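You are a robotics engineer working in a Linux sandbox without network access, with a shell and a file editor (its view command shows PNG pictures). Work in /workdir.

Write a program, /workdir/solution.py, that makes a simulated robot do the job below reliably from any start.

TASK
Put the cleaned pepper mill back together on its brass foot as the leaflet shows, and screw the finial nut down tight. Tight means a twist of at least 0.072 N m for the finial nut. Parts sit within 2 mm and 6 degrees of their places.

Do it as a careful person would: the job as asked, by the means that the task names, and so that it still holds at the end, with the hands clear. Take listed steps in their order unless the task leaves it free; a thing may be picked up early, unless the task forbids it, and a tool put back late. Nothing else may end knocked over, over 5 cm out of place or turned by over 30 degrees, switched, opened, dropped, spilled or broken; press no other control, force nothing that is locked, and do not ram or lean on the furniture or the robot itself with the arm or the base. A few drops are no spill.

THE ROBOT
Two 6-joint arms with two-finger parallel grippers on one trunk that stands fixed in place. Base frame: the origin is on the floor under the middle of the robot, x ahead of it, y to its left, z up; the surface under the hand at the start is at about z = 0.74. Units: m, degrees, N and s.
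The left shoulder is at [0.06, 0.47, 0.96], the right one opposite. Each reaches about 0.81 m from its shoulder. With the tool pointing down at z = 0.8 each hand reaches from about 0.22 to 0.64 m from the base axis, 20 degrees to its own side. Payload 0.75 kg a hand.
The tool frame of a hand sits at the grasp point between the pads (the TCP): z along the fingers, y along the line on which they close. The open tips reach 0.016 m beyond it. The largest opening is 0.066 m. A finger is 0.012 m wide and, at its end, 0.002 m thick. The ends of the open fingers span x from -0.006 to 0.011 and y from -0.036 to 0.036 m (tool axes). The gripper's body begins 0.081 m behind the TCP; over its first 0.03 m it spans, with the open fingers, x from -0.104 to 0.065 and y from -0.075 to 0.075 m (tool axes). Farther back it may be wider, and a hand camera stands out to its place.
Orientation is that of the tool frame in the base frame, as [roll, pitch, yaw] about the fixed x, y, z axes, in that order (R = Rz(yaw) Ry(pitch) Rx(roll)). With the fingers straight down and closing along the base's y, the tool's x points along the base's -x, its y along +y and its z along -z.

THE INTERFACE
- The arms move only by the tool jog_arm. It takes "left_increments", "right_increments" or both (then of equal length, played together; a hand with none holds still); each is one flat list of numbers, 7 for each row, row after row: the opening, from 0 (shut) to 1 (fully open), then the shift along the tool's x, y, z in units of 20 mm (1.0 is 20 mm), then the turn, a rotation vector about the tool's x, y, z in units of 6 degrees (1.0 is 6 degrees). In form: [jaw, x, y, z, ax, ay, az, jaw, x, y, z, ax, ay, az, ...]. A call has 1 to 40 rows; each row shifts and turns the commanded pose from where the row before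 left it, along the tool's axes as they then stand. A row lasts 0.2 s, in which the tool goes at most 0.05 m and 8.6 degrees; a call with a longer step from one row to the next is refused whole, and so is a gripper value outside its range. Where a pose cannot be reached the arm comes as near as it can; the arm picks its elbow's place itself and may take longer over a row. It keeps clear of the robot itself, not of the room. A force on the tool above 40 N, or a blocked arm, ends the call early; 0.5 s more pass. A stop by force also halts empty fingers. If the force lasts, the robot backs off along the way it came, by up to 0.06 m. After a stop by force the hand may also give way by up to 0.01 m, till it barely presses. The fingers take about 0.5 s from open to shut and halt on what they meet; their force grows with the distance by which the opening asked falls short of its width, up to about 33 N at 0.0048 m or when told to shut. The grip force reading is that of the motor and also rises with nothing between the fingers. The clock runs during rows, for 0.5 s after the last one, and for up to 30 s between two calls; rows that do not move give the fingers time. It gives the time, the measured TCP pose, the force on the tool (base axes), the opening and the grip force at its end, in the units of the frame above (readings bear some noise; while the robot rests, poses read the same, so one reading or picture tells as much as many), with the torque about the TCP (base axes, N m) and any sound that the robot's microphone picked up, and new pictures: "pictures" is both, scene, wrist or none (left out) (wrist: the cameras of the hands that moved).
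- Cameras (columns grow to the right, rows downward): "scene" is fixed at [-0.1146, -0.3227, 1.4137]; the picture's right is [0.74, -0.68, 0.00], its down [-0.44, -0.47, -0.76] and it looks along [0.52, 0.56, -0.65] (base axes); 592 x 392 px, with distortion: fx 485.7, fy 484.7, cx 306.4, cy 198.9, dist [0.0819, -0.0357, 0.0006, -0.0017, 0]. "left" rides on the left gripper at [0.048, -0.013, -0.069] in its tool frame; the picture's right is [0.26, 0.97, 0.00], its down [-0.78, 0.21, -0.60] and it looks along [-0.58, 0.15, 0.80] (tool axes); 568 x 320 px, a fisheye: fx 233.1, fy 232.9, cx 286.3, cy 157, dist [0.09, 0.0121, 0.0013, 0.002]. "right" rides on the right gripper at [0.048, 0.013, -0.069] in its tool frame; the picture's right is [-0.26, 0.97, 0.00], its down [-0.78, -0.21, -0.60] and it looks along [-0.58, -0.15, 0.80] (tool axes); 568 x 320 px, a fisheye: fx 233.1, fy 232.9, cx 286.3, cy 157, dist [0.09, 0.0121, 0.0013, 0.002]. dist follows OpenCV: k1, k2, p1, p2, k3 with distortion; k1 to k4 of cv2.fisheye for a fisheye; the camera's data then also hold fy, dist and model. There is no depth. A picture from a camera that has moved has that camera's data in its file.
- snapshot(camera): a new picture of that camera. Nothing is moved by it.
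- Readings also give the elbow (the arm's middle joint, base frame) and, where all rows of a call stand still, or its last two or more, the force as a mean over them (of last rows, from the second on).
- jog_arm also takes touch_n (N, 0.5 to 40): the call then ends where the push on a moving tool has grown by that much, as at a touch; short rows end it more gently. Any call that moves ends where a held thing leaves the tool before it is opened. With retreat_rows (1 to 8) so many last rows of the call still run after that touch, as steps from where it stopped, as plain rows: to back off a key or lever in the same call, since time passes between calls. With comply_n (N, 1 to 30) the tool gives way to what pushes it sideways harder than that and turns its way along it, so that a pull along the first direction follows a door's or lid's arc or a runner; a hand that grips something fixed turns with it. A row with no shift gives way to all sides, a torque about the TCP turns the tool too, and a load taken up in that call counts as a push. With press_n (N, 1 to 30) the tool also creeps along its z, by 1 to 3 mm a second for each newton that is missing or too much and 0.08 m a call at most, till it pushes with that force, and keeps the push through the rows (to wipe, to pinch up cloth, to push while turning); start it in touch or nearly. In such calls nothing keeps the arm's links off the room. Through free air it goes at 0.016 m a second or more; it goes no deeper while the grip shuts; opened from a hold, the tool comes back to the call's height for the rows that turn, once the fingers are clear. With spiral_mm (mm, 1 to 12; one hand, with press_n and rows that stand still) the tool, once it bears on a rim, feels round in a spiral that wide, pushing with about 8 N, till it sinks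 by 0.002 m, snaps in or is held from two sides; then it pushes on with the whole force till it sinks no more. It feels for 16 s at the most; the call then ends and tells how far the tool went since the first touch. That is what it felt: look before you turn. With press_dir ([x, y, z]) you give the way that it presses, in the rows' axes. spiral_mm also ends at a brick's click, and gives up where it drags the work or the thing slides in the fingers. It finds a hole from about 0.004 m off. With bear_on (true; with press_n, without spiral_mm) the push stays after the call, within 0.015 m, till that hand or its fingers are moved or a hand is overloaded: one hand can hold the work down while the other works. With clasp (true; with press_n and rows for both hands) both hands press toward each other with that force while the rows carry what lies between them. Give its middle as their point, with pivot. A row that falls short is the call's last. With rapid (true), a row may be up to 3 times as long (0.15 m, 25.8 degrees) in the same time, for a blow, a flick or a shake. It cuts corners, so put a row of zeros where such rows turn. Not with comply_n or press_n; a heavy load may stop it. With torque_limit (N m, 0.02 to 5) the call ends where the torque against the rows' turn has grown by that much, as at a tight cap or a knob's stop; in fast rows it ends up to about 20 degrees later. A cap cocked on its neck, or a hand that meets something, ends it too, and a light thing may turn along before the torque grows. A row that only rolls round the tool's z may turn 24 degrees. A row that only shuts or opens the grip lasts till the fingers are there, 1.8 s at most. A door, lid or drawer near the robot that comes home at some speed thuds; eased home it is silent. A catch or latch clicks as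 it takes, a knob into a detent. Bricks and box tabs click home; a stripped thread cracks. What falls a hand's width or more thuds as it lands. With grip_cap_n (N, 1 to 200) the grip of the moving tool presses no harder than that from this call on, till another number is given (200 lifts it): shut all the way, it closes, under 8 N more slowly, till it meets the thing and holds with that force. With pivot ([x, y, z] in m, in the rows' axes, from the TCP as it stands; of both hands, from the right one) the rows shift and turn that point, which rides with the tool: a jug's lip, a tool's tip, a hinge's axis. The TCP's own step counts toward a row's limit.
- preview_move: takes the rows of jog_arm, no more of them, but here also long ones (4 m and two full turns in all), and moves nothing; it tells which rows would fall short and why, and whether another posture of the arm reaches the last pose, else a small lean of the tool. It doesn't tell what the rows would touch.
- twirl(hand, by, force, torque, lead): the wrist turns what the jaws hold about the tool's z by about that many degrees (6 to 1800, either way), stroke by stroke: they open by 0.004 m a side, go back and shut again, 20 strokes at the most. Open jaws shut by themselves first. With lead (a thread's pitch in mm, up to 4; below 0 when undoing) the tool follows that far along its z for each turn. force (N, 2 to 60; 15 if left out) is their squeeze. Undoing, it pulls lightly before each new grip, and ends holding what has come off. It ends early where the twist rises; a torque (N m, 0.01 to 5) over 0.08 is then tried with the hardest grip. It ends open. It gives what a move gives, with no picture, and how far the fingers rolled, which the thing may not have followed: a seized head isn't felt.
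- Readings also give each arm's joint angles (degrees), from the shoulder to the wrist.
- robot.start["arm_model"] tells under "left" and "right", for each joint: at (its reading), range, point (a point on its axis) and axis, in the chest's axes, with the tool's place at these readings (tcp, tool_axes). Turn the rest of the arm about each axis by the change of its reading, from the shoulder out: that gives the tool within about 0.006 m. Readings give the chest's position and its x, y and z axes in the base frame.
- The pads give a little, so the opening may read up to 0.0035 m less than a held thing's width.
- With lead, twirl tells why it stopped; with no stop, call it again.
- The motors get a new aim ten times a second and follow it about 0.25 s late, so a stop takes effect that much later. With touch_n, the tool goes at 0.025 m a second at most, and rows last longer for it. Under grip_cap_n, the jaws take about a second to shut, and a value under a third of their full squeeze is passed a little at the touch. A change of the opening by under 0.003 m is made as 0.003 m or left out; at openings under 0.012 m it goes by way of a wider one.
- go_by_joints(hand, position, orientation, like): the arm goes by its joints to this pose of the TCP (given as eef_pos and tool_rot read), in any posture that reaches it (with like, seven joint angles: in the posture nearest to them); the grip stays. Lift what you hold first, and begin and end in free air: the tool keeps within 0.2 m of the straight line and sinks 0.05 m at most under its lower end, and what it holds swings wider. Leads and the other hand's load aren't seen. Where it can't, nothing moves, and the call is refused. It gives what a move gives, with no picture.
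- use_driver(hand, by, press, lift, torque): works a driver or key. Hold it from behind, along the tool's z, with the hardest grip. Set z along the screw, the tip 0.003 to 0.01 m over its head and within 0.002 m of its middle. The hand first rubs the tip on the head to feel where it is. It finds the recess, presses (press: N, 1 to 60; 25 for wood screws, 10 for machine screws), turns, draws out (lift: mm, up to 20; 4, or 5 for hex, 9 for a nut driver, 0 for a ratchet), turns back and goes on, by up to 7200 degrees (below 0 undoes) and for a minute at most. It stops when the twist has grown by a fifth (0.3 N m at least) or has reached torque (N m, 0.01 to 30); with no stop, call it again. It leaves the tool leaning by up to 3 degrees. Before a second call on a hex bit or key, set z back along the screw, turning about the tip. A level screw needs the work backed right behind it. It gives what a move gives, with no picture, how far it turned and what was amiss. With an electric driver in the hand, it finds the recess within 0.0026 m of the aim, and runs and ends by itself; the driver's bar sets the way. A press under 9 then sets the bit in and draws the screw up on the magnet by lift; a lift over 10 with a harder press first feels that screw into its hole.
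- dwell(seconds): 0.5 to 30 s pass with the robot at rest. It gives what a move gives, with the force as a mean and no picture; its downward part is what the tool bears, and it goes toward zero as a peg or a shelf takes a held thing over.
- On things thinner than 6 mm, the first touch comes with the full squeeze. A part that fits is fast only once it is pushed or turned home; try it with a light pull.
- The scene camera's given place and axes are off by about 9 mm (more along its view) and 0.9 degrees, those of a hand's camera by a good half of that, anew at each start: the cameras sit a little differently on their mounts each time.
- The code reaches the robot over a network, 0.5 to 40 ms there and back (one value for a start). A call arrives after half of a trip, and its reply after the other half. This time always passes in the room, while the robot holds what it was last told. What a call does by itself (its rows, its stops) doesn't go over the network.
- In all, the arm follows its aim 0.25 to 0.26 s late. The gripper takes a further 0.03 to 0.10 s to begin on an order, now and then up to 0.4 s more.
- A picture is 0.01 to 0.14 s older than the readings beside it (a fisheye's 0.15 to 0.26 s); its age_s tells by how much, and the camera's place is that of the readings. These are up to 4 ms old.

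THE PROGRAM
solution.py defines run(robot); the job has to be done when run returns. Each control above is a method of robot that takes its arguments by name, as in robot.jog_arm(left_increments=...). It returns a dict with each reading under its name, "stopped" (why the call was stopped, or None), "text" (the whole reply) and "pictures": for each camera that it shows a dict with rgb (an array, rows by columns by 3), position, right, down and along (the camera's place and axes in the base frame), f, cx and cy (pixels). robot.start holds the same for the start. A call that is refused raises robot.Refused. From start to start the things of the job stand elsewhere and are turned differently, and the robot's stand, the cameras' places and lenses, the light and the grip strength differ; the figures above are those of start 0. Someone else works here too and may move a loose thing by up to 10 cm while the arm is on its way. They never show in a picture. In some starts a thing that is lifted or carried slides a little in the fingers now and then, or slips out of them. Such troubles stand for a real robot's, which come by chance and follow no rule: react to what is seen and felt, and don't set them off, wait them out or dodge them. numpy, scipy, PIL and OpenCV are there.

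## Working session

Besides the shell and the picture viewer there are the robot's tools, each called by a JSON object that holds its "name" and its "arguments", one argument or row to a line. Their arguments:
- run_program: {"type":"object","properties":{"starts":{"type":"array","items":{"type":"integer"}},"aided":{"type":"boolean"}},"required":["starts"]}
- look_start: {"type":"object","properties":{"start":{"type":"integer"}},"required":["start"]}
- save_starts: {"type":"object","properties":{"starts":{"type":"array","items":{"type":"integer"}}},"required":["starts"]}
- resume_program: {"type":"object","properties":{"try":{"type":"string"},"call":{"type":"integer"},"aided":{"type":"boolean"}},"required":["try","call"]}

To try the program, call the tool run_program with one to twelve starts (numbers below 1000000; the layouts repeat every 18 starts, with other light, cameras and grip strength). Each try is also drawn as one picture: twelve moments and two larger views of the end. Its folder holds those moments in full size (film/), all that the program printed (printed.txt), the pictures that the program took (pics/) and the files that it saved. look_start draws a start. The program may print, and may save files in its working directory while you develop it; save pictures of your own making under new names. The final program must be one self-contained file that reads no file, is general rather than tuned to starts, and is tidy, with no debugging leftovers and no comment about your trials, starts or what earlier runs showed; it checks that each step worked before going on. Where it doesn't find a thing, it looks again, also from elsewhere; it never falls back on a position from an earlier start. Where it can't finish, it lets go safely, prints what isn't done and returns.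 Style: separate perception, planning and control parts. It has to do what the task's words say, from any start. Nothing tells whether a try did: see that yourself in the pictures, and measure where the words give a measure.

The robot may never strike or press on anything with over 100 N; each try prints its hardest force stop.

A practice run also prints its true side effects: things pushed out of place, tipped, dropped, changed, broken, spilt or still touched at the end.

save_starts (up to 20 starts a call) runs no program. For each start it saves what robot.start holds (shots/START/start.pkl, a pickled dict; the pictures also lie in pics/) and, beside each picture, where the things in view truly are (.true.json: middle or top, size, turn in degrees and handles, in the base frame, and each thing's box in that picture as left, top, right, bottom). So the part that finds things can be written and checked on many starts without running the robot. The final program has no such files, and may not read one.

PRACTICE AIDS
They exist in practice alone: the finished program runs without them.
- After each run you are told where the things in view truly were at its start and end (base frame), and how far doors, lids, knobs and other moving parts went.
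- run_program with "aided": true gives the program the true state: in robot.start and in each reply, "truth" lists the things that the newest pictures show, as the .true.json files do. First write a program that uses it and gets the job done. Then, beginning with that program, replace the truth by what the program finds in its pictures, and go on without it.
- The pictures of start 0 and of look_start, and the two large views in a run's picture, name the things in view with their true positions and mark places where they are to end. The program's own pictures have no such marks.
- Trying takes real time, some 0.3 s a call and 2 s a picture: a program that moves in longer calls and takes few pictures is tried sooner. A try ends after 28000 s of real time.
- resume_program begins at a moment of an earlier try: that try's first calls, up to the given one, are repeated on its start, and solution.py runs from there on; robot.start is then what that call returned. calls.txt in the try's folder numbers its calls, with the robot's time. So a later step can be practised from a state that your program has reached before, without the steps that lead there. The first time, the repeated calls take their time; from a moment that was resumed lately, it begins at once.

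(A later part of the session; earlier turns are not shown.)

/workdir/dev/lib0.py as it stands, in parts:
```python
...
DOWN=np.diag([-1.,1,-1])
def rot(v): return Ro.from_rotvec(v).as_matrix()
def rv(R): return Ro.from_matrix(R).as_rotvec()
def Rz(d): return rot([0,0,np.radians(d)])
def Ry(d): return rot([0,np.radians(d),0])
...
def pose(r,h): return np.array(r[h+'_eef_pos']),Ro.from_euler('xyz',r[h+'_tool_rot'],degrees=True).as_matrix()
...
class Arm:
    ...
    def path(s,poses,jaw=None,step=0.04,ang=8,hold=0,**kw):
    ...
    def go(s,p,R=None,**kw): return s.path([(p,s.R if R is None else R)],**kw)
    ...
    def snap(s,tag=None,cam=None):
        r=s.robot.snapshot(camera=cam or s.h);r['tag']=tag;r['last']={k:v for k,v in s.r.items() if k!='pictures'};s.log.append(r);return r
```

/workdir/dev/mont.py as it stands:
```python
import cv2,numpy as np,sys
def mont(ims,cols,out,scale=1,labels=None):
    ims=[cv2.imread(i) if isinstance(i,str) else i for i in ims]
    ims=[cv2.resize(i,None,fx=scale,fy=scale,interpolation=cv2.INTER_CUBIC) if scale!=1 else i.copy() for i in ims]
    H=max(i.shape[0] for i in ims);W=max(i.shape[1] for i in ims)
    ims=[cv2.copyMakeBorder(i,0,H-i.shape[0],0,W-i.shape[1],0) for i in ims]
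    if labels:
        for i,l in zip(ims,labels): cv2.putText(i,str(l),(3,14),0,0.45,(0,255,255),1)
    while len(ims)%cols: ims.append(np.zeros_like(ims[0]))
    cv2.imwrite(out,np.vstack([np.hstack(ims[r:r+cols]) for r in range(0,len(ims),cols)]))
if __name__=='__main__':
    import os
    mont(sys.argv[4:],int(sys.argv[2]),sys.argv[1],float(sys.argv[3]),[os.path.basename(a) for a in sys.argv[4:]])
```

```bash
cd /workdir; cut -c1-250 runs/003_start0/printed.txt
```

```text
still t 1.1 cmd-meas q [-0.033  0.001  0.015 -0.101 -0.191 -0.117] fk [ 0.02 -0.02  0.06 -0.02 -0.01  0.04] err [-0.8 -0.2  0.1] [-2.4, 1.3, -1.7]
at t 2.7 cmd-meas q [ 0.077  0.402 -0.434  0.257 -0.302 -0.011] fk [-0.04 -0.    0.04 -0.02 -0.07 -0.02] err [-1.5  3.1  0.8] [-6.4, 7.0, -0.6]
from 1 t 5.4 cmd-meas q [-0.339 -0.886 -0.464  0.119 -0.059 -0.372] fk [-0.03 -0.01  0.07  0.02 -0.11  0.05] err [-3.8  0.5 -8.7] [-0.4, -2.4, -4.3]
from -1 t 8.2 cmd-meas q [ 0.21   0.199  0.535  0.261 -0.287  0.022] fk [ 0.03  0.   -0.03 -0.03  0.12  0.05] err [3.  0.6 4.1] [0.1, -0.1, 2.1]
from 1 t 10.9 cmd-meas q [-0.442 -0.958 -0.38   0.284 -0.201 -0.332] fk [-0.02  0.06 -0.02 -0.05  0.03  0.01] err [-4.   0.4 -8.8] [-0.6, -1.8, -4.2]
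from -1 t 13.7 cmd-meas q [ 0.27   0.23   0.49   0.247 -0.131  0.087] fk [-0.03 -0.03  0.01 -0.01 -0.04 -0.01] err [3.5 0.7 4.1] [-0.6, 1.7, 2.4]
dither 1 t 18.1 cmd-meas q [-0.196 -0.332  0.31   0.394 -0.161 -0.232] fk [ 0.03  0.03 -0.01 -0.06 -0.01  0.01] err [ 0.6 -0.7 -0.9] [-0.7, 0.4, -0.7]
dither -1 t 22.4 cmd-meas q [ 0.083 -0.453  0.389  0.313 -0.054 -0.225] fk [-0.05 -0.05  0.01  0.02 -0.02 -0.  ] err [ 2.3  0.2 -1.4] [5.3, -3.3, 0.9]
at t 26.2 cmd-meas q [ 0.021  0.18   0.553 -0.115 -0.158 -0.413] fk [-0.02 -0.01  0.11 -0.06 -0.04 -0.04] err [ 3.2 -1.4  3.9] [0.0, 0.6, 3.5]
from 1 t 29.4 cmd-meas q [-0.385 -1.086 -0.317 -0.458 -0.382 -0.12 ] fk [-0.01 -0.04 -0.02  0.08  0.09 -0.14] err [ -7.7  -1.8 -10.2] [0.5, -0.7, -5.3]
from -1 t 32.5 cmd-meas q [ 0.34   0.065  0.566 -0.253 -0.339  0.581] fk [-0.03  0.01 -0.   -0.02 -0.06 -0.04] err [3.2 1.  3. ] [-2.0, 1.7, 2.1]
from 1 t 35.6 cmd-meas q [-0.504 -1.164  0.188 -0.153 -0.696 -0.511] fk [ 0.01  0.04  0.07 -0.02  0.   -0.05] err [-5.9 -2.6 -8.7] [-2.5, -0.1, -3.6]
from -1 t 38.8 cmd-meas q [ 0.337  0.101  0.747 -0.037 -0.087  0.259] fk [-0.03 -0.03  0.01 -0.04 -0.01  0.09] err [5.4 0.8 4.1] [1.8, 0.3, 2.6]
dither 1 t 43.1 cmd-meas q [-0.196 -0.539  0.378 -0.153 -0.434 -0.31 ] fk [ 0.    0.01 -0.02  0.08  0.04 -0.05] err [-1.3 -1.7 -2.8] [-1.1, 0.6, -1.6]
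dither -1 t 47.4 cmd-meas q [-0.024 -0.412  0.531 -0.156 -0.175 -0.137] fk [-0.07 -0.01 -0.07 -0.02  0.08 -0.02] err [ 1.3 -1.2 -1.1] [6.6, -1.9, -0.9]
at t 51.6 cmd-meas q [  8.08   14.679  -0.629   0.429 -14.128   8.105] fk [-0.04 -0.05  0.02  0.02  0.02 -0.04] err [ 45.8  66.3 128.5] [-4.7, 6.9, 0.9]
from 1 t 52.4 cmd-meas q [  8.089  14.657  -0.65    0.429 -14.085   8.114] fk [-0.05 -0.03  0.04  0.02 -0.02 -0.04] err [ 45.9  66.3 128.2] [-5.1, 7.7, 0.1]
from -1 t 54.9 cmd-meas q [  8.302  14.355   0.481   1.041 -13.866   8.345] fk [ 0.04 -0.03  0.11  0.01 -0.04  0.02] err [ 52.3  64.1 131.5] [2.9, -1.0, 2.5]
from 1 t 55.6 cmd-meas q [  8.28   14.253   0.502   0.794 -13.959   8.357] fk [ 0.06  0.07 -0.01  0.05  0.06  0.01] err [ 51.3  63.7 130.7] [1.8, -1.6, 2.6]
from -1 t 58.8 cmd-meas q [  8.469  14.173   0.636   0.766 -14.148   8.751] fk [-0.03 -0.05  0.16 -0.02 -0.05 -0.08] err [ 52.5  64.7 130.7] [3.0, -2.9, 2.6]
dither 1 t 59.5 cmd-meas q [  8.449  14.137   0.313   0.722 -14.069   8.633] fk [-0.01 -0.01  0.08  0.03 -0.03  0.04] err [ 51.6  65.4 128.7] [3.9, -4.0, 2.4]
dither -1 t 60.6 cmd-meas q [  8.296  14.143   0.549   1.169 -14.245   8.316] fk [-0.06 -0.02  0.15 -0.02 -0.06  0.05] err [ 52.   65.2 130. ] [4.7, -3.8, 2.4]
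dict_keys(['stopped', 'text', 'taken', 'truth', 'pictures', 'tag', 'last']) taken
STOPPED stopped in row 4 (left hand): the force on the tool passed its limit at 40 N (the readings are from after the stop) (hand on the other arm); the commanded pose is now the measured one
38.51932096481323
```

```bash
cd /workdir && cat > dev/cam.py <<'EOF'
import numpy as np,cv2
from lib0 import *
class Cam:
    def __init__(s,p):
        s.p=np.array(p['position']);s.R=Ro.from_matrix(np.array([p['right'],p['down'],p['along']]).T).as_matrix()
        s.f=np.array([p['f'],p['fy']]);s.c=np.array([p['cx'],p['cy']]);s.k=np.array(p['dist']);s.fish=p['model']=='fisheye';s.rgb=p.get('rgb')
    def pix(s,X):
        X=np.asarray(X,float)
        if s.fish:
            r=np.hypot(X[...,0],X[...,1])+1e-12;t=np.arctan2(r,X[...,2]);t2=t*t;k=s.k
            d=t*(1+t2*(k[0]+t2*(k[1]+t2*(k[2]+t2*k[3]))))
            return X[...,:2]*(d/r)[...,None]*s.f+s.c
        x=X[...,0]/X[...,2];y=X[...,1]/X[...,2];r2=x*x+y*y;k1,k2,p1,p2,k3=s.k
        g=1+r2*(k1+r2*(k2+r2*k3))
        return np.stack([x*g+2*p1*x*y+p2*(r2+2*x*x),y*g+p1*(r2+2*y*y)+2*p2*x*y],-1)*s.f+s.c
    def ray(s,uv):
        m=(np.asarray(uv,float)-s.c)/s.f;d=np.hypot(m[...,0],m[...,1])+1e-12;t=d.copy();k=s.k
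        for i in range(8):
            t2=t*t;t=t-(t*(1+t2*(k[0]+t2*(k[1]+t2*(k[2]+t2*k[3]))))-d)/(1+t2*(3*k[0]+t2*(5*k[1]+t2*(7*k[2]+t2*9*k[3]))))
        return np.concatenate([m*(np.sin(t)/d)[...,None],np.cos(t)[...,None]],-1)
    def proj(s,W): return s.pix((np.asarray(W)-s.p)@s.R)
    def onz(s,uv,z):
        d=s.ray(uv)@s.R.T
        return s.p+d*((z-s.p[2])/d[...,2])[...,None]
EOF
cat > dev/t1.py <<'EOF'
import sys;sys.path.insert(0,'/workdir/dev')
from cam import *
from scipy.optimize import least_squares
log=pickle.load(open('runs/003_start0/log.pkl','rb'))
S=[r for r in log if 'tag' in r]
print(S[0]['taken'],S[0]['text'])
C=[Cam(r['pictures']['left']) for r in S]
g=[cv2.cvtColor(c.rgb,cv2.COLOR_RGB2GRAY) for c in C]
pts=cv2.goodFeaturesToTrack(g[0],200,0.02,8)
for i in range(1,len(C)):
    q,st,er=cv2.calcOpticalFlowPyrLK(g[0],g[i],pts,None,winSize=(11,11),maxLevel=2)
    a=pts[:,0];b=q[:,0]
    W=C[0].onz(a,0.75)
    ok=(st[:,0]>0)&(W[:,0]<0.56)&(W[:,0]>0.2)&(np.linalg.norm(a-b,axis=1)>0.3)&(a[:,1]<170)
    d=b-C[i].proj(W)
    print(S[i]['tag'],ok.sum(),'moved',np.median((b-a)[ok],0),'resid',np.median(d[ok],0),'dpos',(C[i].p-C[0].p)*1000,'drot',np.degrees(rv(C[i].R@C[0].R.T)))
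    f=lambda x:(C[i].pix((W[ok]-C[i].p)@(rot(x)@C[i].R))-b[ok]).ravel()
    o=least_squares(f,np.zeros(3),loss='soft_l1',f_scale=0.2);print('     rot resid',np.degrees(o.x),np.median(np.abs(o.fun)))
EOF
python3 dev/t1.py
```

```text
 taken
from-1 34 moved [ 5.61  -8.999] resid [0.466 0.872] dpos [ 4.7  1.4 11.6] drot [-1.207 -1.542  0.127]
     rot resid [-0.144  0.172 -0.057] 1.0881720845595382
from1 33 moved [-0.331 -0.464] resid [-0.295 -0.182] dpos [-0.3 -0.2  0. ] drot [ 0.1   -0.088 -0.125]
     rot resid [ 0.06  -0.034  0.016] 0.24977026005280578
from-1 33 moved [ 5.543 -9.818] resid [0.596 0.697] dpos [ 5.1  1.5 12. ] drot [-1.252 -1.639  0.158]
     rot resid [-0.203  0.111  0.034] 0.7946670639944671
dither 39 moved [ 4.622 -6.918] resid [0.302 0.398] dpos [ 2.9 -0.2  6.9] drot [-0.695 -1.146 -0.043]
     rot resid [-0.088  0.092 -0.025] 0.6351598209999381
dither 35 moved [ 4.366 -8.595] resid [0.487 0.346] dpos [4.4 0.5 6.5] drot [-0.732 -1.105  0.201]
     rot resid [-0.085  0.085 -0.14 ] 0.4871434417872038
```

```bash
cd /workdir && cat > solution.py <<'EOF'
import sys;sys.path.insert(0,'/workdir/dev')
from lib0 import *
def run(robot):
    log=[robot.start];t0=time.time();rng=np.random.default_rng(1)
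    T={t['name']:t for t in robot.start['truth']}
    arms={h:Arm(robot,h,log) for h in ('left','right')}
    park={'left':[0.33,0.50,1.04],'right':[0.33,-0.47,1.04]}
    for h,A in arms.items():
        A.go([*A.p[:2],1.04]);A.go(park[h],DOWN)
    foot=np.array(T['mill foot']['centre'][:2]);lx=T['pepper mill leaflet']['centre'][0]-0.1
    for h,A in arms.items():
        sg=1 if h=='left' else -1;sh=np.array([0.06,0.47*sg])
        A.go([0.33,0.2*sg,0.95],DOWN)
        for j in (1,0.7,0.4,0.15,1):
            A.go(A.p,jaw=j,hold=2);A.snap('jaw')
        n=0
        while n<32:
            P=np.array([rng.uniform(0.28,lx-0.04),rng.uniform(-0.25,0.42),rng.choice([0.83,0.86,0.92,0.95])])
            if not 0.25<np.linalg.norm(P[:2]-sh)<0.56: continue
            if P[2]<0.9 and np.linalg.norm(P[:2]-foot)<0.14: continue
            if h=='right' and P[1]<-0.2: continue
            R=Rz(rng.uniform(-60,60)-sg*15)@Ry(rng.choice([0,0,0,-20,20]))@DOWN
            A.path([([*A.p[:2],0.95],A.R),([*P[:2],0.95],R),(P,R)],hold=1)
            if A.r['stopped']: return
            A.snap('cal');n+=1
        A.path([([*A.p[:2],0.97],A.R),(park[h],DOWN)])
    print(time.time()-t0)
    pickle.dump(log,open('log.pkl','wb'))
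EOF
```

```text
(no output)
```

{"name": "run_program", "arguments": {
  "starts": [0,9,13],
  "aided": true
}}

```text
start 0: the program ran to its end; ended at 85 s after 122 calls; force stops 0; side effects: none; picture: runs/004_start0/film.png
truly, at the start (base frame, m): mill foot middle [0.406, 0.215, 0.807], turned 147.0 degrees; cone burr middle [0.49, 0.203, 0.749], turned 158.0 degrees; ring burr middle [0.307, 0.099, 0.747], turned 117.0 degrees; spring middle [0.526, 0.352, 0.748], turned -53.0 degrees; shaft guide middle [0.301, 0.209, 0.744], turned 18.0 degrees; tall barrel middle [0.31, 0.408, 0.764], turned -67.0 degrees; brass band middle [0.3, -0.099, 0.746], turned -149.0 degrees; short barrel middle [0.448, 0.016, 0.754], turned -85.0 degrees; drive plate middle [0.532, 0.047, 0.746], turned 134.0 degrees; mill head middle [0.452, 0.33, 0.756], turned -45.0 degrees; finial nut middle [0.528, 0.132, 0.75], turned -85.0 degrees; pepper mill leaflet middle [0.675, 0.217, 0.873], turned -91.0 degrees
truly, at the end (base frame, m): mill foot middle [0.406, 0.215, 0.807], turned 147.0 degrees; cone burr middle [0.49, 0.203, 0.749], turned 158.0 degrees; ring burr middle [0.307, 0.099, 0.747], turned 117.0 degrees; spring middle [0.526, 0.352, 0.748], turned -53.0 degrees; shaft guide middle [0.301, 0.209, 0.744], turned 18.0 degrees; tall barrel middle [0.31, 0.408, 0.764], turned -67.0 degrees; brass band middle [0.3, -0.099, 0.746], turned -149.0 degrees; short barrel middle [0.448, 0.016, 0.754], turned -85.0 degrees; drive plate middle [0.532, 0.047, 0.746], turned 134.0 degrees; mill head middle [0.452, 0.33, 0.756], turned -45.0 degrees; finial nut middle [0.528, 0.132, 0.75], turned -85.0 degrees; pepper mill leaflet middle [0.675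, 0.217, 0.873], turned -91.0 degrees; blue napkin middle [0.4, -0.411, 0.759], its own corners [[0.316, -0.414, 0.75], [0.394, -0.519, 0.742], [0.442, -0.312, 0.76], [0.369, -0.293, 0.743]], 21% lying open
STOPPED stopped in row 2 (right hand): the arm was blocked (hand on the other arm); the commanded pose is now the measured one

start 9: the program ran to its end; ended at 166 s after 156 calls; force stops 0; side effects: none; picture: runs/004_start9/film.png
truly, at the start (base frame, m): mill foot middle [0.514, 0.109, 0.807], turned 105.0 degrees; cone burr middle [0.464, -0.013, 0.749], turned -139.0 degrees; ring burr middle [0.402, 0.025, 0.747], turned 134.0 degrees; spring middle [0.352, 0.061, 0.748], turned -91.0 degrees; shaft guide middle [0.527, 0.018, 0.744], turned 50.0 degrees; tall barrel middle [0.398, 0.251, 0.764], turned -172.0 degrees; brass band middle [0.327, -0.142, 0.746], turned -107.0 degrees; short barrel middle [0.435, -0.081, 0.754], turned 0.0 degrees; drive plate middle [0.431, 0.117, 0.746], turned -180.0 degrees; mill head middle [0.35, 0.351, 0.756], turned 124.0 degrees; finial nut middle [0.286, 0.435, 0.75], turned 39.0 degrees; pepper mill leaflet middle [0.674, 0.14, 0.873], turned -90.0 degrees
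truly, at the end (base frame, m): mill foot middle [0.514, 0.109, 0.807], turned 105.0 degrees; cone burr middle [0.464, -0.013, 0.749], turned -139.0 degrees; ring burr middle [0.402, 0.025, 0.747], turned 134.0 degrees; spring middle [0.352, 0.061, 0.748], turned -91.0 degrees; shaft guide middle [0.527, 0.018, 0.744], turned 50.0 degrees; tall barrel middle [0.398, 0.251, 0.764], turned -172.0 degrees; brass band middle [0.327, -0.142, 0.746], turned -107.0 degrees; short barrel middle [0.435, -0.081, 0.754], turned 0.0 degrees; drive plate middle [0.431, 0.117, 0.746], turned -180.0 degrees; mill head middle [0.307, 0.313, 0.756], turned 120.0 degrees; finial nut middle [0.286, 0.435, 0.75], turned 39.0 degrees; blue napkin middle [0.4, -0.411, 0.759], its own corners [[0.316, -0.414, 0.75], [0.394, -0.519, 0.742], [0.442, -0.312, 0.76], [0.369, -0.293, 0.743]], 21% lying open
170.58945059776306

start 13: the program ran to its end; ended at 204 s after 156 calls; force stops 0; side effects: none; picture: runs/004_start13/film.png
truly, at the start (base frame, m): mill foot middle [0.444, 0.077, 0.807], turned -33.0 degrees; cone burr middle [0.463, 0.162, 0.749], turned 61.0 degrees; ring burr middle [0.232, -0.036, 0.747], turned -77.0 degrees; spring middle [0.453, 0.373, 0.748], turned -167.0 degrees; shaft guide middle [0.305, 0.139, 0.744], turned 67.0 degrees; tall barrel middle [0.28, 0.233, 0.764], turned -15.0 degrees; brass band middle [0.382, 0.188, 0.746], turned 30.0 degrees; short barrel middle [0.455, -0.096, 0.754], turned 108.0 degrees; drive plate middle [0.519, -0.174, 0.746], turned -111.0 degrees; mill head middle [0.349, 0.406, 0.756], turned -34.0 degrees; finial nut middle [0.371, 0.046, 0.75], turned -2.0 degrees; pepper mill leaflet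 middle [0.62, 0.087, 0.873], turned -90.0 degrees; blue napkin middle [0.35, -0.461, 0.759], its own corners [[0.266, -0.464, 0.75], [0.344, -0.569, 0.742], [0.392, -0.362, 0.76], [0.319, -0.343, 0.743]], 21% lying open
truly, at the end (base frame, m): mill foot middle [0.444, 0.077, 0.807], turned -33.0 degrees; cone burr middle [0.463, 0.162, 0.749], turned 61.0 degrees; ring burr middle [0.232, -0.036, 0.747], turned -77.0 degrees; spring middle [0.453, 0.373, 0.748], turned -167.0 degrees; shaft guide middle [0.305, 0.139, 0.744], turned 67.0 degrees; tall barrel middle [0.28, 0.233, 0.764], turned -15.0 degrees; brass band middle [0.382, 0.188, 0.746], turned 30.0 degrees; short barrel middle [0.455, -0.096, 0.754], turned 108.0 degrees; drive plate middle [0.519, -0.174, 0.746], turned -111.0 degrees; mill head middle [0.321, 0.338, 0.756], turned -38.0 degrees; finial nut middle [0.371, 0.046, 0.75], turned -2.0 degrees; blue napkin middle [0.35, -0.461, 0.759], its own corners [[0.266, -0.464, 0.75], [0.344, -0.569, 0.742], [0.392, -0.362, 0.76], [0.319, -0.343, 0.743]], 21% lying open; folded orange t-shirt middle [0.312, 0.765, 0.771], turned -89.0 degrees; folded orange t-shirt middle [0.315, 0.769, 0.75], turned -91.0 degrees
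187.4773530960083
```

```bash
cd /workdir; ls runs; cat runs/00[456]*/printed.txt; python3 dev/mont.py v/a.png 4 0.85 $(ls runs/004_start0/pics/*_left.png | sed -n 7,18p) $(ls runs/004_start0/pics/*_right.png | sed -n 7,18p)
```

```text
002_start0
003_start0
004_start0
004_start13
004_start9
STOPPED stopped in row 2 (right hand): the arm was blocked (hand on the other arm); the commanded pose is now the measured one
187.4773530960083
170.58945059776306
```

View /workdir/v/a.png

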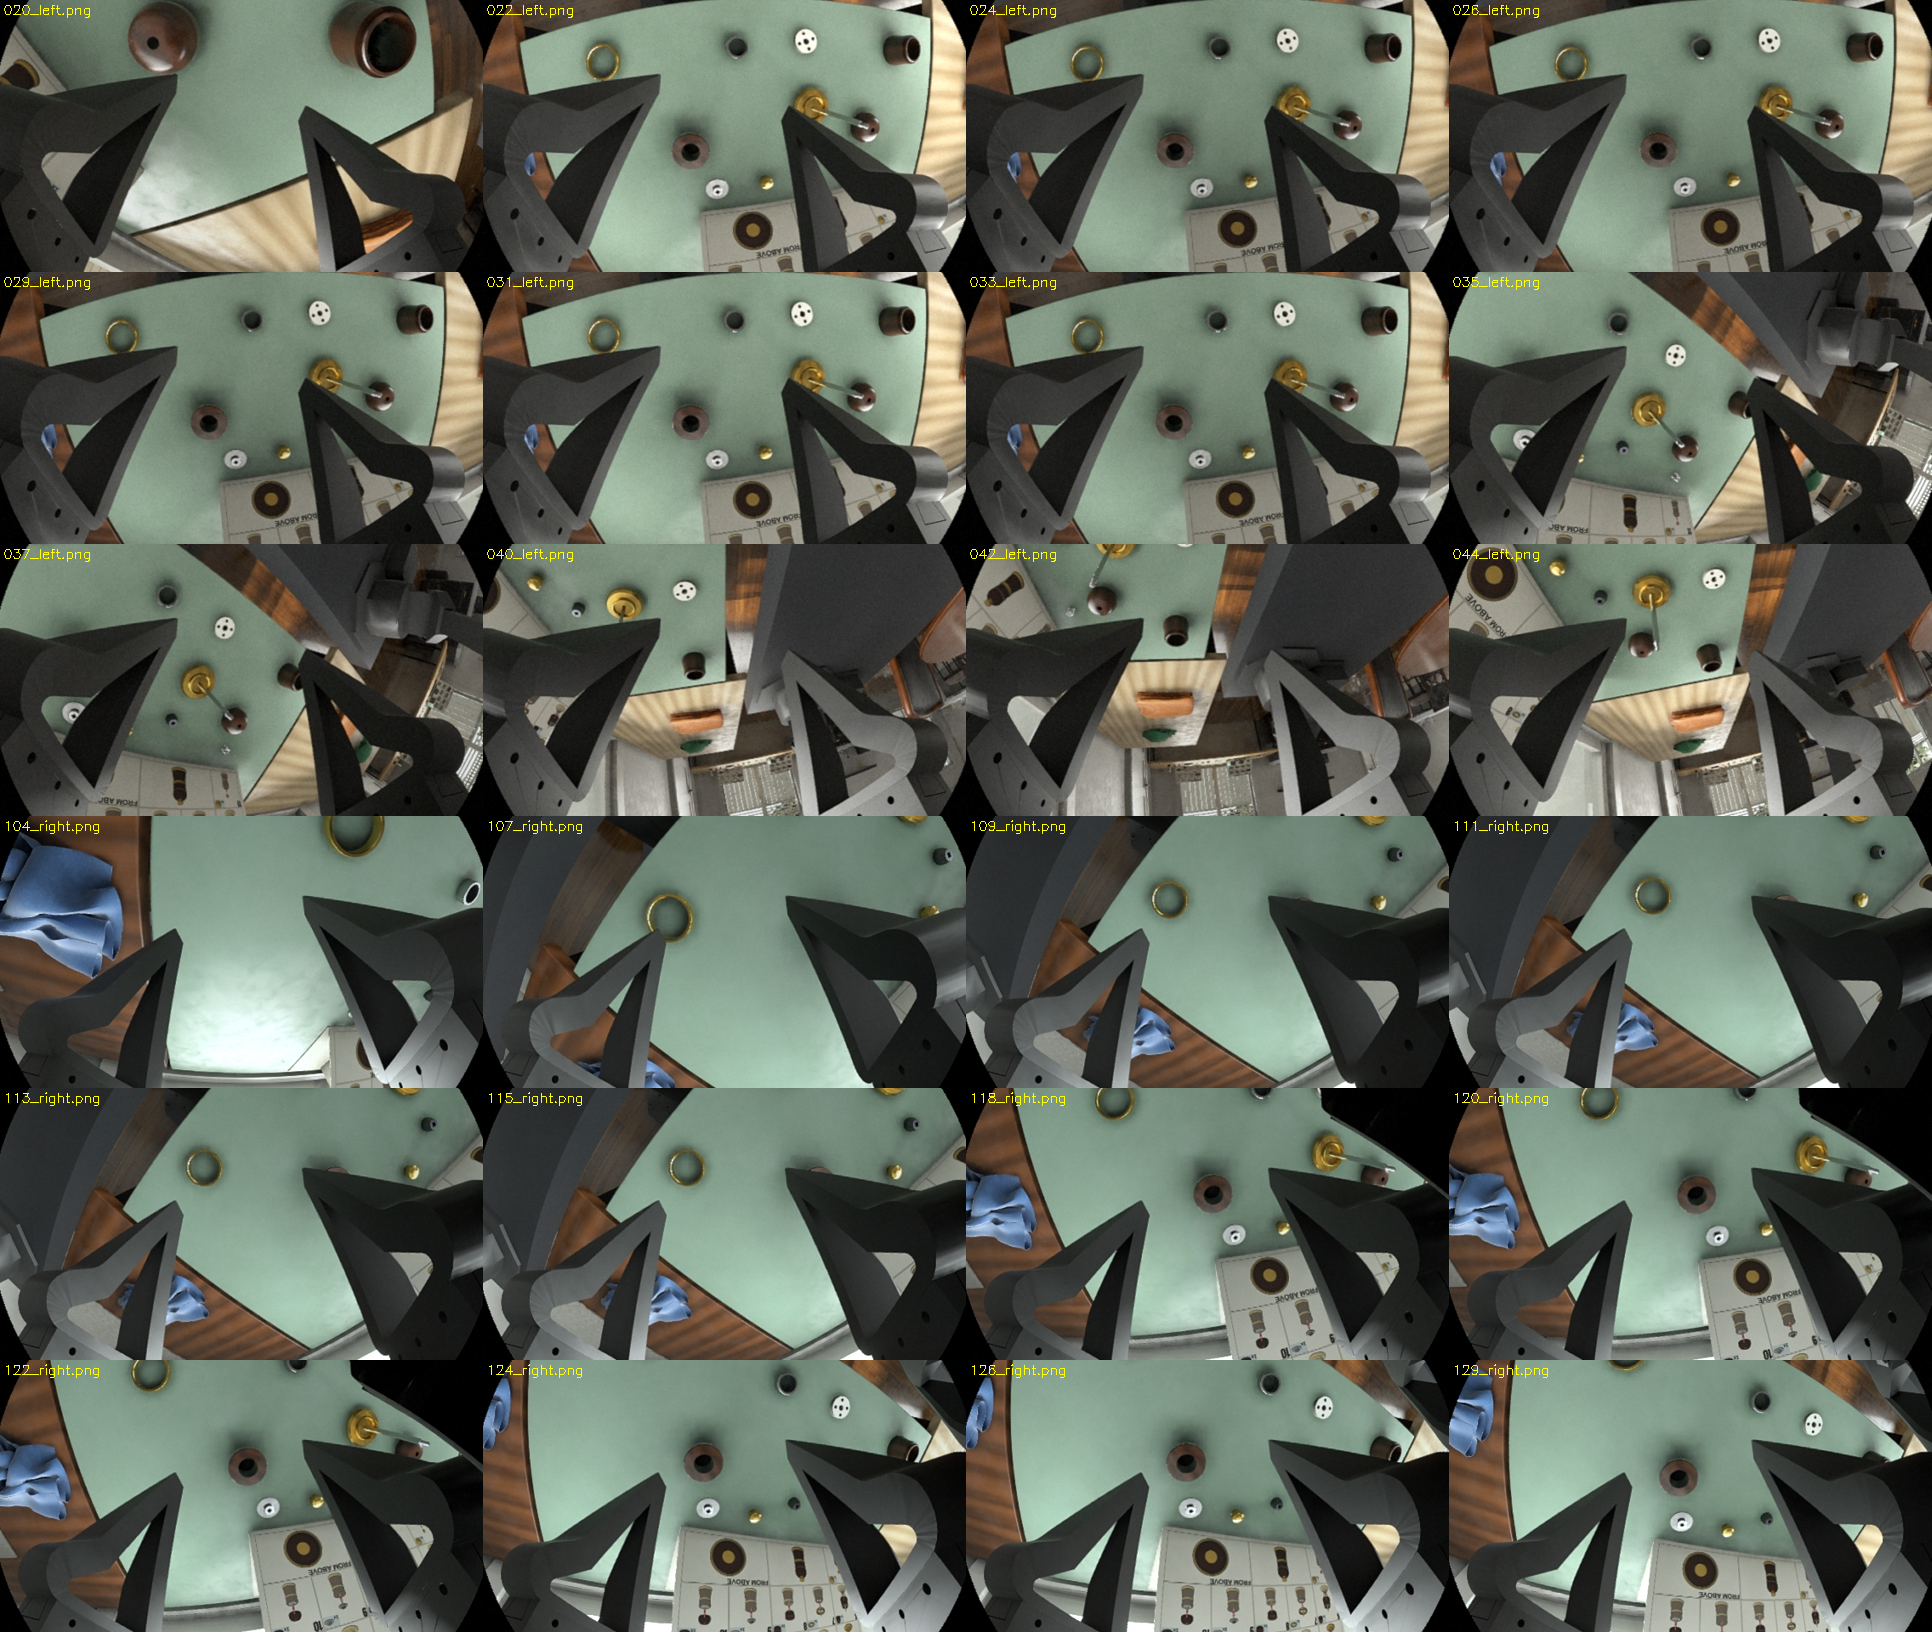

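View /workdir/runs/004_start0/film.png

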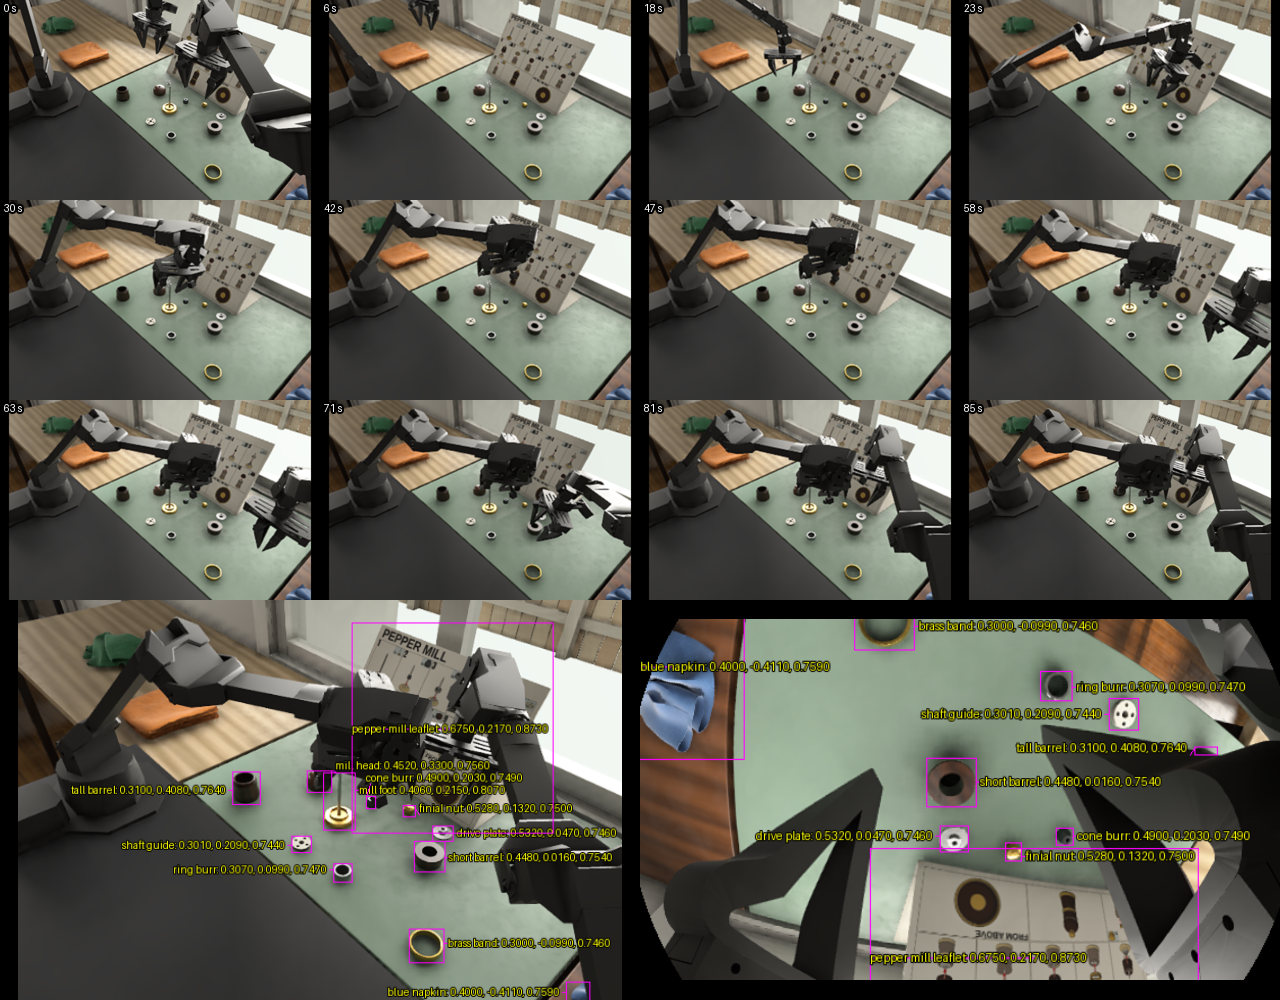

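```bash
cd /workdir && sed -n 1,40p runs/004_start0/calls.txt | tr '\n' ';'; for f in runs/004_start0/pics/0[0-4]*_left.json; do python3 -c "
import json,sys;j=json.load(open('$f'));print('$f'[-13:],j['position'],j['along'])"; done; python3 - <<'EOF'
import sys;sys.path.insert(0,'/workdir/dev')
from lib0 import *
for s in (9,13):
  log=pickle.load(open(f'runs/004_start{s}/log.pkl','rb'))
  for r in log[1:]:
    if 'cmd' in r:
        h,p,R=r['cmd'];a,B=pose(r,h)
        known=('time','left_','right_','chest','left joints','right joints')
        ex=[l for l in r['text'].split('\n') if not l.startswith(known)]
        if ex or np.linalg.norm(a-p)>0.02: print(s,r['time'],h,p,(a-p)*1000,ex)
EOF
```

```text
1 0.8 s jog_arm;2 2.5 s jog_arm;3 3.2 s jog_arm;4 6.1 s jog_arm;5 8.3 s jog_arm;6 9.4 s jog_arm;7 9.4 s snapshot;8 10.8 s jog_arm;9 10.8 s snapshot;10 12.1 s jog_arm;11 12.2 s snapshot;12 13.5 s jog_arm;13 13.5 s snapshot;14 15.1 s jog_arm;15 15.1 s snapshot;16 17.8 s jog_arm;17 17.8 s snapshot;18 20.8 s jog_arm;19 20.9 s snapshot;20 21.6 s jog_arm;21 21.6 s snapshot;22 22.4 s jog_arm;23 22.4 s snapshot;24 23.1 s jog_arm;25 23.1 s snapshot;26 24.1 s jog_arm;27 24.1 s snapshot;28 24.8 s jog_arm;29 24.9 s snapshot;30 27.0 s jog_arm;31 27.0 s snapshot;32 27.8 s jog_arm;33 27.8 s snapshot;34 30.5 s jog_arm;35 30.5 s snapshot;36 32.3 s jog_arm;37 32.3 s snapshot;38 33.7 s jog_arm;39 33.7 s snapshot;40 36.1 s jog_arm;000_left.json [0.3353, 0.2761, 1.0766] [0.5624, 0.1601, -0.8112]
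008_left.json [0.2817, 0.1897, 1.0187] [0.5735, 0.1606, -0.8033]
010_left.json [0.2821, 0.1892, 1.0185] [0.5754, 0.1592, -0.8022]
013_left.json [0.2823, 0.1887, 1.0184] [0.5773, 0.1576, -0.8012]
015_left.json [0.2821, 0.1889, 1.0186] [0.576, 0.1588, -0.8019]
017_left.json [0.2824, 0.1884, 1.0185] [0.5783, 0.1567, -0.8007]
020_left.json [0.3833, 0.3441, 0.9039] [0.363, 0.4727, -0.803]
022_left.json [0.3366, 0.0443, 1.0308] [0.3264, 0.0479, -0.944]
024_left.json [0.3363, 0.0447, 1.0341] [0.3256, 0.0458, -0.9444]
026_left.json [0.336, 0.0455, 1.0375] [0.3261, 0.0427, -0.9444]
029_left.json [0.3358, 0.0458, 1.0377] [0.324, 0.0453, -0.945]
031_left.json [0.3355, 0.0453, 1.0379] [0.3245, 0.0511, -0.9445]
033_left.json [0.3353, 0.0458, 1.0396] [0.3252, 0.0497, -0.9443]
035_left.json [0.3329, 0.0541, 1.0486] [0.114, 0.5879, -0.8009]
037_left.json [0.3326, 0.0547, 1.0492] [0.1105, 0.5913, -0.7988]
040_left.json [0.2769, 0.0113, 1.0266] [-0.0138, 0.8624, -0.506]
042_left.json [0.3128, 0.0871, 1.057] [-0.0964, 0.8629, -0.4961]
044_left.json [0.3808, 0.0222, 1.0262] [0.0253, 0.8554, -0.5173]
047_left.json [0.3186, 0.0451, 0.9795] [0.59, 0.7186, -0.368]
049_left.json [0.2389, 0.0307, 1.0157] [0.3471, 0.902, -0.2571]
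9 21.4 left [0.359 0.034 0.86 ] [ 4.895 14.671 88.2  ] ['left hand out of reach, approached as far as the arm can: row 12 (row 12: joint 5 at its end (1 is at the shoulder); short by 0.015 m and 3.0 degrees)']
9 22.2 left [0.314 0.02  0.86 ] [48.753 29.314 93.4  ] ['left hand out of reach, approached as far as the arm can: row 1 (row 1: joint 5 at its end (1 is at the shoulder); short by 0.025 m and 0.0 degrees)']
9 23.0 left [0.403 0.407 0.92 ] [ -40.739 -357.194   35.4  ] ['left hand out of reach, approached as far as the arm can: row 1 (row 1: joint 5 at its end (1 is at the shoulder); short by 0.028 m and 0.0 degrees)']
9 23.8 left [0.309 0.168 0.86 ] [  52.07  -116.438   98.5  ] ['left hand out of reach, approached as far as the arm can: row 1 (row 1: joint 5 at its end (1 is at the shoulder); short by 0.025 m and 0.0 degrees)']
9 24.6 left [0.443 0.321 0.83 ] [ -81.097 -270.564  130.   ] ['left hand out of reach, approached as far as the arm can: row 1 (row 1: joint 5 at its end (1 is at the shoulder); short by 0.029 m and 0.0 degrees)']
9 25.4 left [0.488 0.208 0.95 ] [-126.585 -156.502   12.3  ] ['left hand out of reach, approached as far as the arm can: row 1 (row 1: joint 5 at its end (1 is at the shoulder); short by 0.038 m and 0.0 degrees)']
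9 27.3 left [0.497 0.327 0.83 ] [-150.828 -230.76   147.3  ] ['left hand out of reach, approached as far as the arm can: row 7 (row 7: joint 5 at its end (1 is at the shoulder); short by 0.01 m and 8.0 degrees)']
9 28.1 left [0.444 0.232 0.86 ] [ -98.313 -135.139  118.9  ] ['left hand out of reach, approached as far as the arm can: row 1 (row 1: joint 5 at its end (1 is at the shoulder); short by 0.039 m and 0.0 degrees)']
9 28.9 left [0.335 0.178 0.95 ] [ 10.735 -81.052  31.5  ] ['left hand out of reach, approached as far as the arm can: row 1 (row 1: joint 5 at its end (1 is at the shoulder); short by 0.028 m and 0.0 degrees)']
9 29.9 left [0.318 0.073 0.86 ] [ 27.567  23.718 120.2  ] ['left hand out of reach, approached as far as the arm can: row 2 (row 2: joint 5 at its end (1 is at the shoulder); short by 0.009 m and 5.0 degrees)']
9 30.6 left [0.513 0.304 0.92 ] [-167.949 -206.873   60.5  ] ['left hand out of reach, approached as far as the arm can: row 1 (row 1: joint 5 at its end (1 is at the shoulder); short by 0.028 m and 0.0 degrees)']
9 31.4 left [0.342 0.265 0.92 ] [   2.73  -167.306   61.2  ] ['left hand out of reach, approached as far as the arm can: row 1 (row 1: joint 5 at its end (1 is at the shoulder); short by 0.029 m and 0.0 degrees)']
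9 32.2 left [0.296 0.303 0.95 ] [  49.27  -206.477   35.2  ] ['left hand out of reach, approached as far as the arm can: row 1 (row 1: joint 5 at its end (1 is at the shoulder); short by 0.028 m and 0.0 degrees)']
9 33.4 left [0.36  0.213 0.86 ] [  -8.851 -113.196  125.6  ] ['left hand out of reach, approached as far as the arm can: row 2 (row 2: joint 5 at its end (1 is at the shoulder); short by 0.025 m and 0.0 degrees)']
9 34.2 left [0.377 0.236 0.92 ] [ -24.828 -135.947   65.6  ] ['left hand out of reach, approached as far as the arm can: row 1 (row 1: joint 5 at its end (1 is at the shoulder); short by 0.029 m and 0.0 degrees)']
9 35.1 left [0.33  0.417 0.92 ] [  21.841 -316.815   69.   ] ['left hand out of reach, approached as far as the arm can: row 1 (row 1: joint 5 at its end (1 is at the shoulder); short by 0.029 m and 0.0 degrees)']
9 36.0 left [0.474 0.218 0.95 ] [-121.435 -117.289   38.5  ] ['left hand out of reach, approached as far as the arm can: row 1 (row 1: joint 5 at its end (1 is at the shoulder); short by 0.029 m and 0.0 degrees)']
9 37.0 left [0.387 0.196 0.92 ] [ -38.714 -101.139   67.8  ] ['left hand out of reach, approached as far as the arm can: row 2 (row 2: joint 5 at its end (1 is at the shoulder); short by 0.012 m and 3.0 degrees)']
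9 37.8 left [0.493 0.237 0.92 ] [-145.28  -142.237   68.1  ] ['left hand out of reach, approached as far as the arm can: row 1 (row 1: joint 5 at its end (1 is at the shoulder); short by 0.029 m and 0.0 degrees)']
9 38.6 left [0.36  0.136 0.83 ] [-12.014 -41.089 159.8  ] ['left hand out of reach, approached as far as the arm can: row 1 (row 1: joint 5 at its end (1 is at the shoulder); short by 0.029 m and 0.0 degrees)']
9 39.4 left [0.481 0.259 0.92 ] [-133.548 -163.41    70.   ] ['left hand out of reach, approached as far as the arm can: row 1 (row 1: joint 5 at its end (1 is at the shoulder); short by 0.039 m and 0.0 degrees)']
9 40.1 left [0.455 0.085 0.92 ] [-107.766    9.061   70.1  ] ['left hand out of reach, approached as far as the arm can: row 1 (row 1: joint 5 at its end (1 is at the shoulder); short by 0.028 m and 0.0 degrees)']
9 40.9 left [0.475 0.102 0.95 ] [-127.568   -7.772   40.2  ] ['left hand out of reach, approached as far as the arm can: row 1 (row 1: joint 5 at its end (1 is at the shoulder); short by 0.028 m and 0.0 degrees)']
9 43.1 left [0.312 0.242 0.95 ] [ -4.913 -47.906  85.4  ] ['left hand out of reach, approached as far as the arm can: row 8 (row 8: joint 5 at its end (1 is at the shoulder); short by 0.009 m and 4.0 degrees)']
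9 45.5 left [0.339 0.314 0.86 ] [-44.103 -25.423 105.7  ] []
9 47.9 left [0.439 0.215 0.95 ] [-6.616 -4.027 65.8  ] []
9 50.5 left [0.38 0.38 0.86] [-62.071 -17.726 115.4  ] []
9 53.8 left [0.405 0.401 0.95 ] [-53.167 -26.871 114.3  ] []
9 55.6 left [0.434 0.29  0.95 ] [-25.344  -9.744  83.8  ] []
9 57.2 left [0.434 0.327 0.95 ] [-32.205 -16.849  88.8  ] []
9 60.0 left [0.353 0.274 0.92 ] [-19.954 -28.85   91.3  ] []
9 62.2 left [0.33 0.5  1.04] [-50.7 -71.8 140.8] []
```

```bash
cd /workdir && cat > dev/t2.py <<'EOF'
import sys;sys.path.insert(0,'/workdir/dev')
from cam import *
from mont import mont
import glob,json
def view(c,W,size,n=240,up=np.array([0,0,1.])):
    z=W-c.p;d=np.linalg.norm(z);z/=d
    x=np.cross(z,up);x/=np.linalg.norm(x);y=np.cross(z,x)
    g=(np.arange(n)-n/2+.5)/n*size
    P=W+g[None,:,None]*x+g[:,None,None]*y
    uv=c.proj(P).astype(np.float32)
    return cv2.remap(c.rgb,uv[...,0],uv[...,1],cv2.INTER_CUBIC),d
if __name__=='__main__':
  ims={}
  for run in ['002_start0','004_start0','004_start9','004_start13']:
    s=run.split('start')[1]
    T={t['name']:t for cam in ('scene','left','right') for t in json.load(open(f'shots/{s}/pics/000_{cam}.true.json'))['things']}
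    for f in sorted(glob.glob(f'runs/{run}/pics/*_[lr]*.json')):
        if 'true' in f: continue
        j=json.load(open(f));j['rgb']=cv2.imread(f[:-5]+'.png');c=Cam(j)
        for n,t in T.items():
            if 'size' not in t or 'leaf' in n: continue
            W=np.array(t['centre']);uv=c.proj(W)
            if 30<uv[1]<290 and 100<uv[0]<470 and (uv[1]<90 or 230<uv[0]<340):
                im,d=view(c,W,max(t['size'])+0.04);ims.setdefault(n,[]).append((d,im))
  out=[]
  for n,l in ims.items():
    l.sort(key=lambda a:a[0]);out+=[a[1] for a in l[:8]]+[np.zeros_like(l[0][1])]*(8-len(l[:8]))
  mont(out,8,'v/a.png',0.75)
EOF
python3 dev/t2.py
```

```text
(no output)
```

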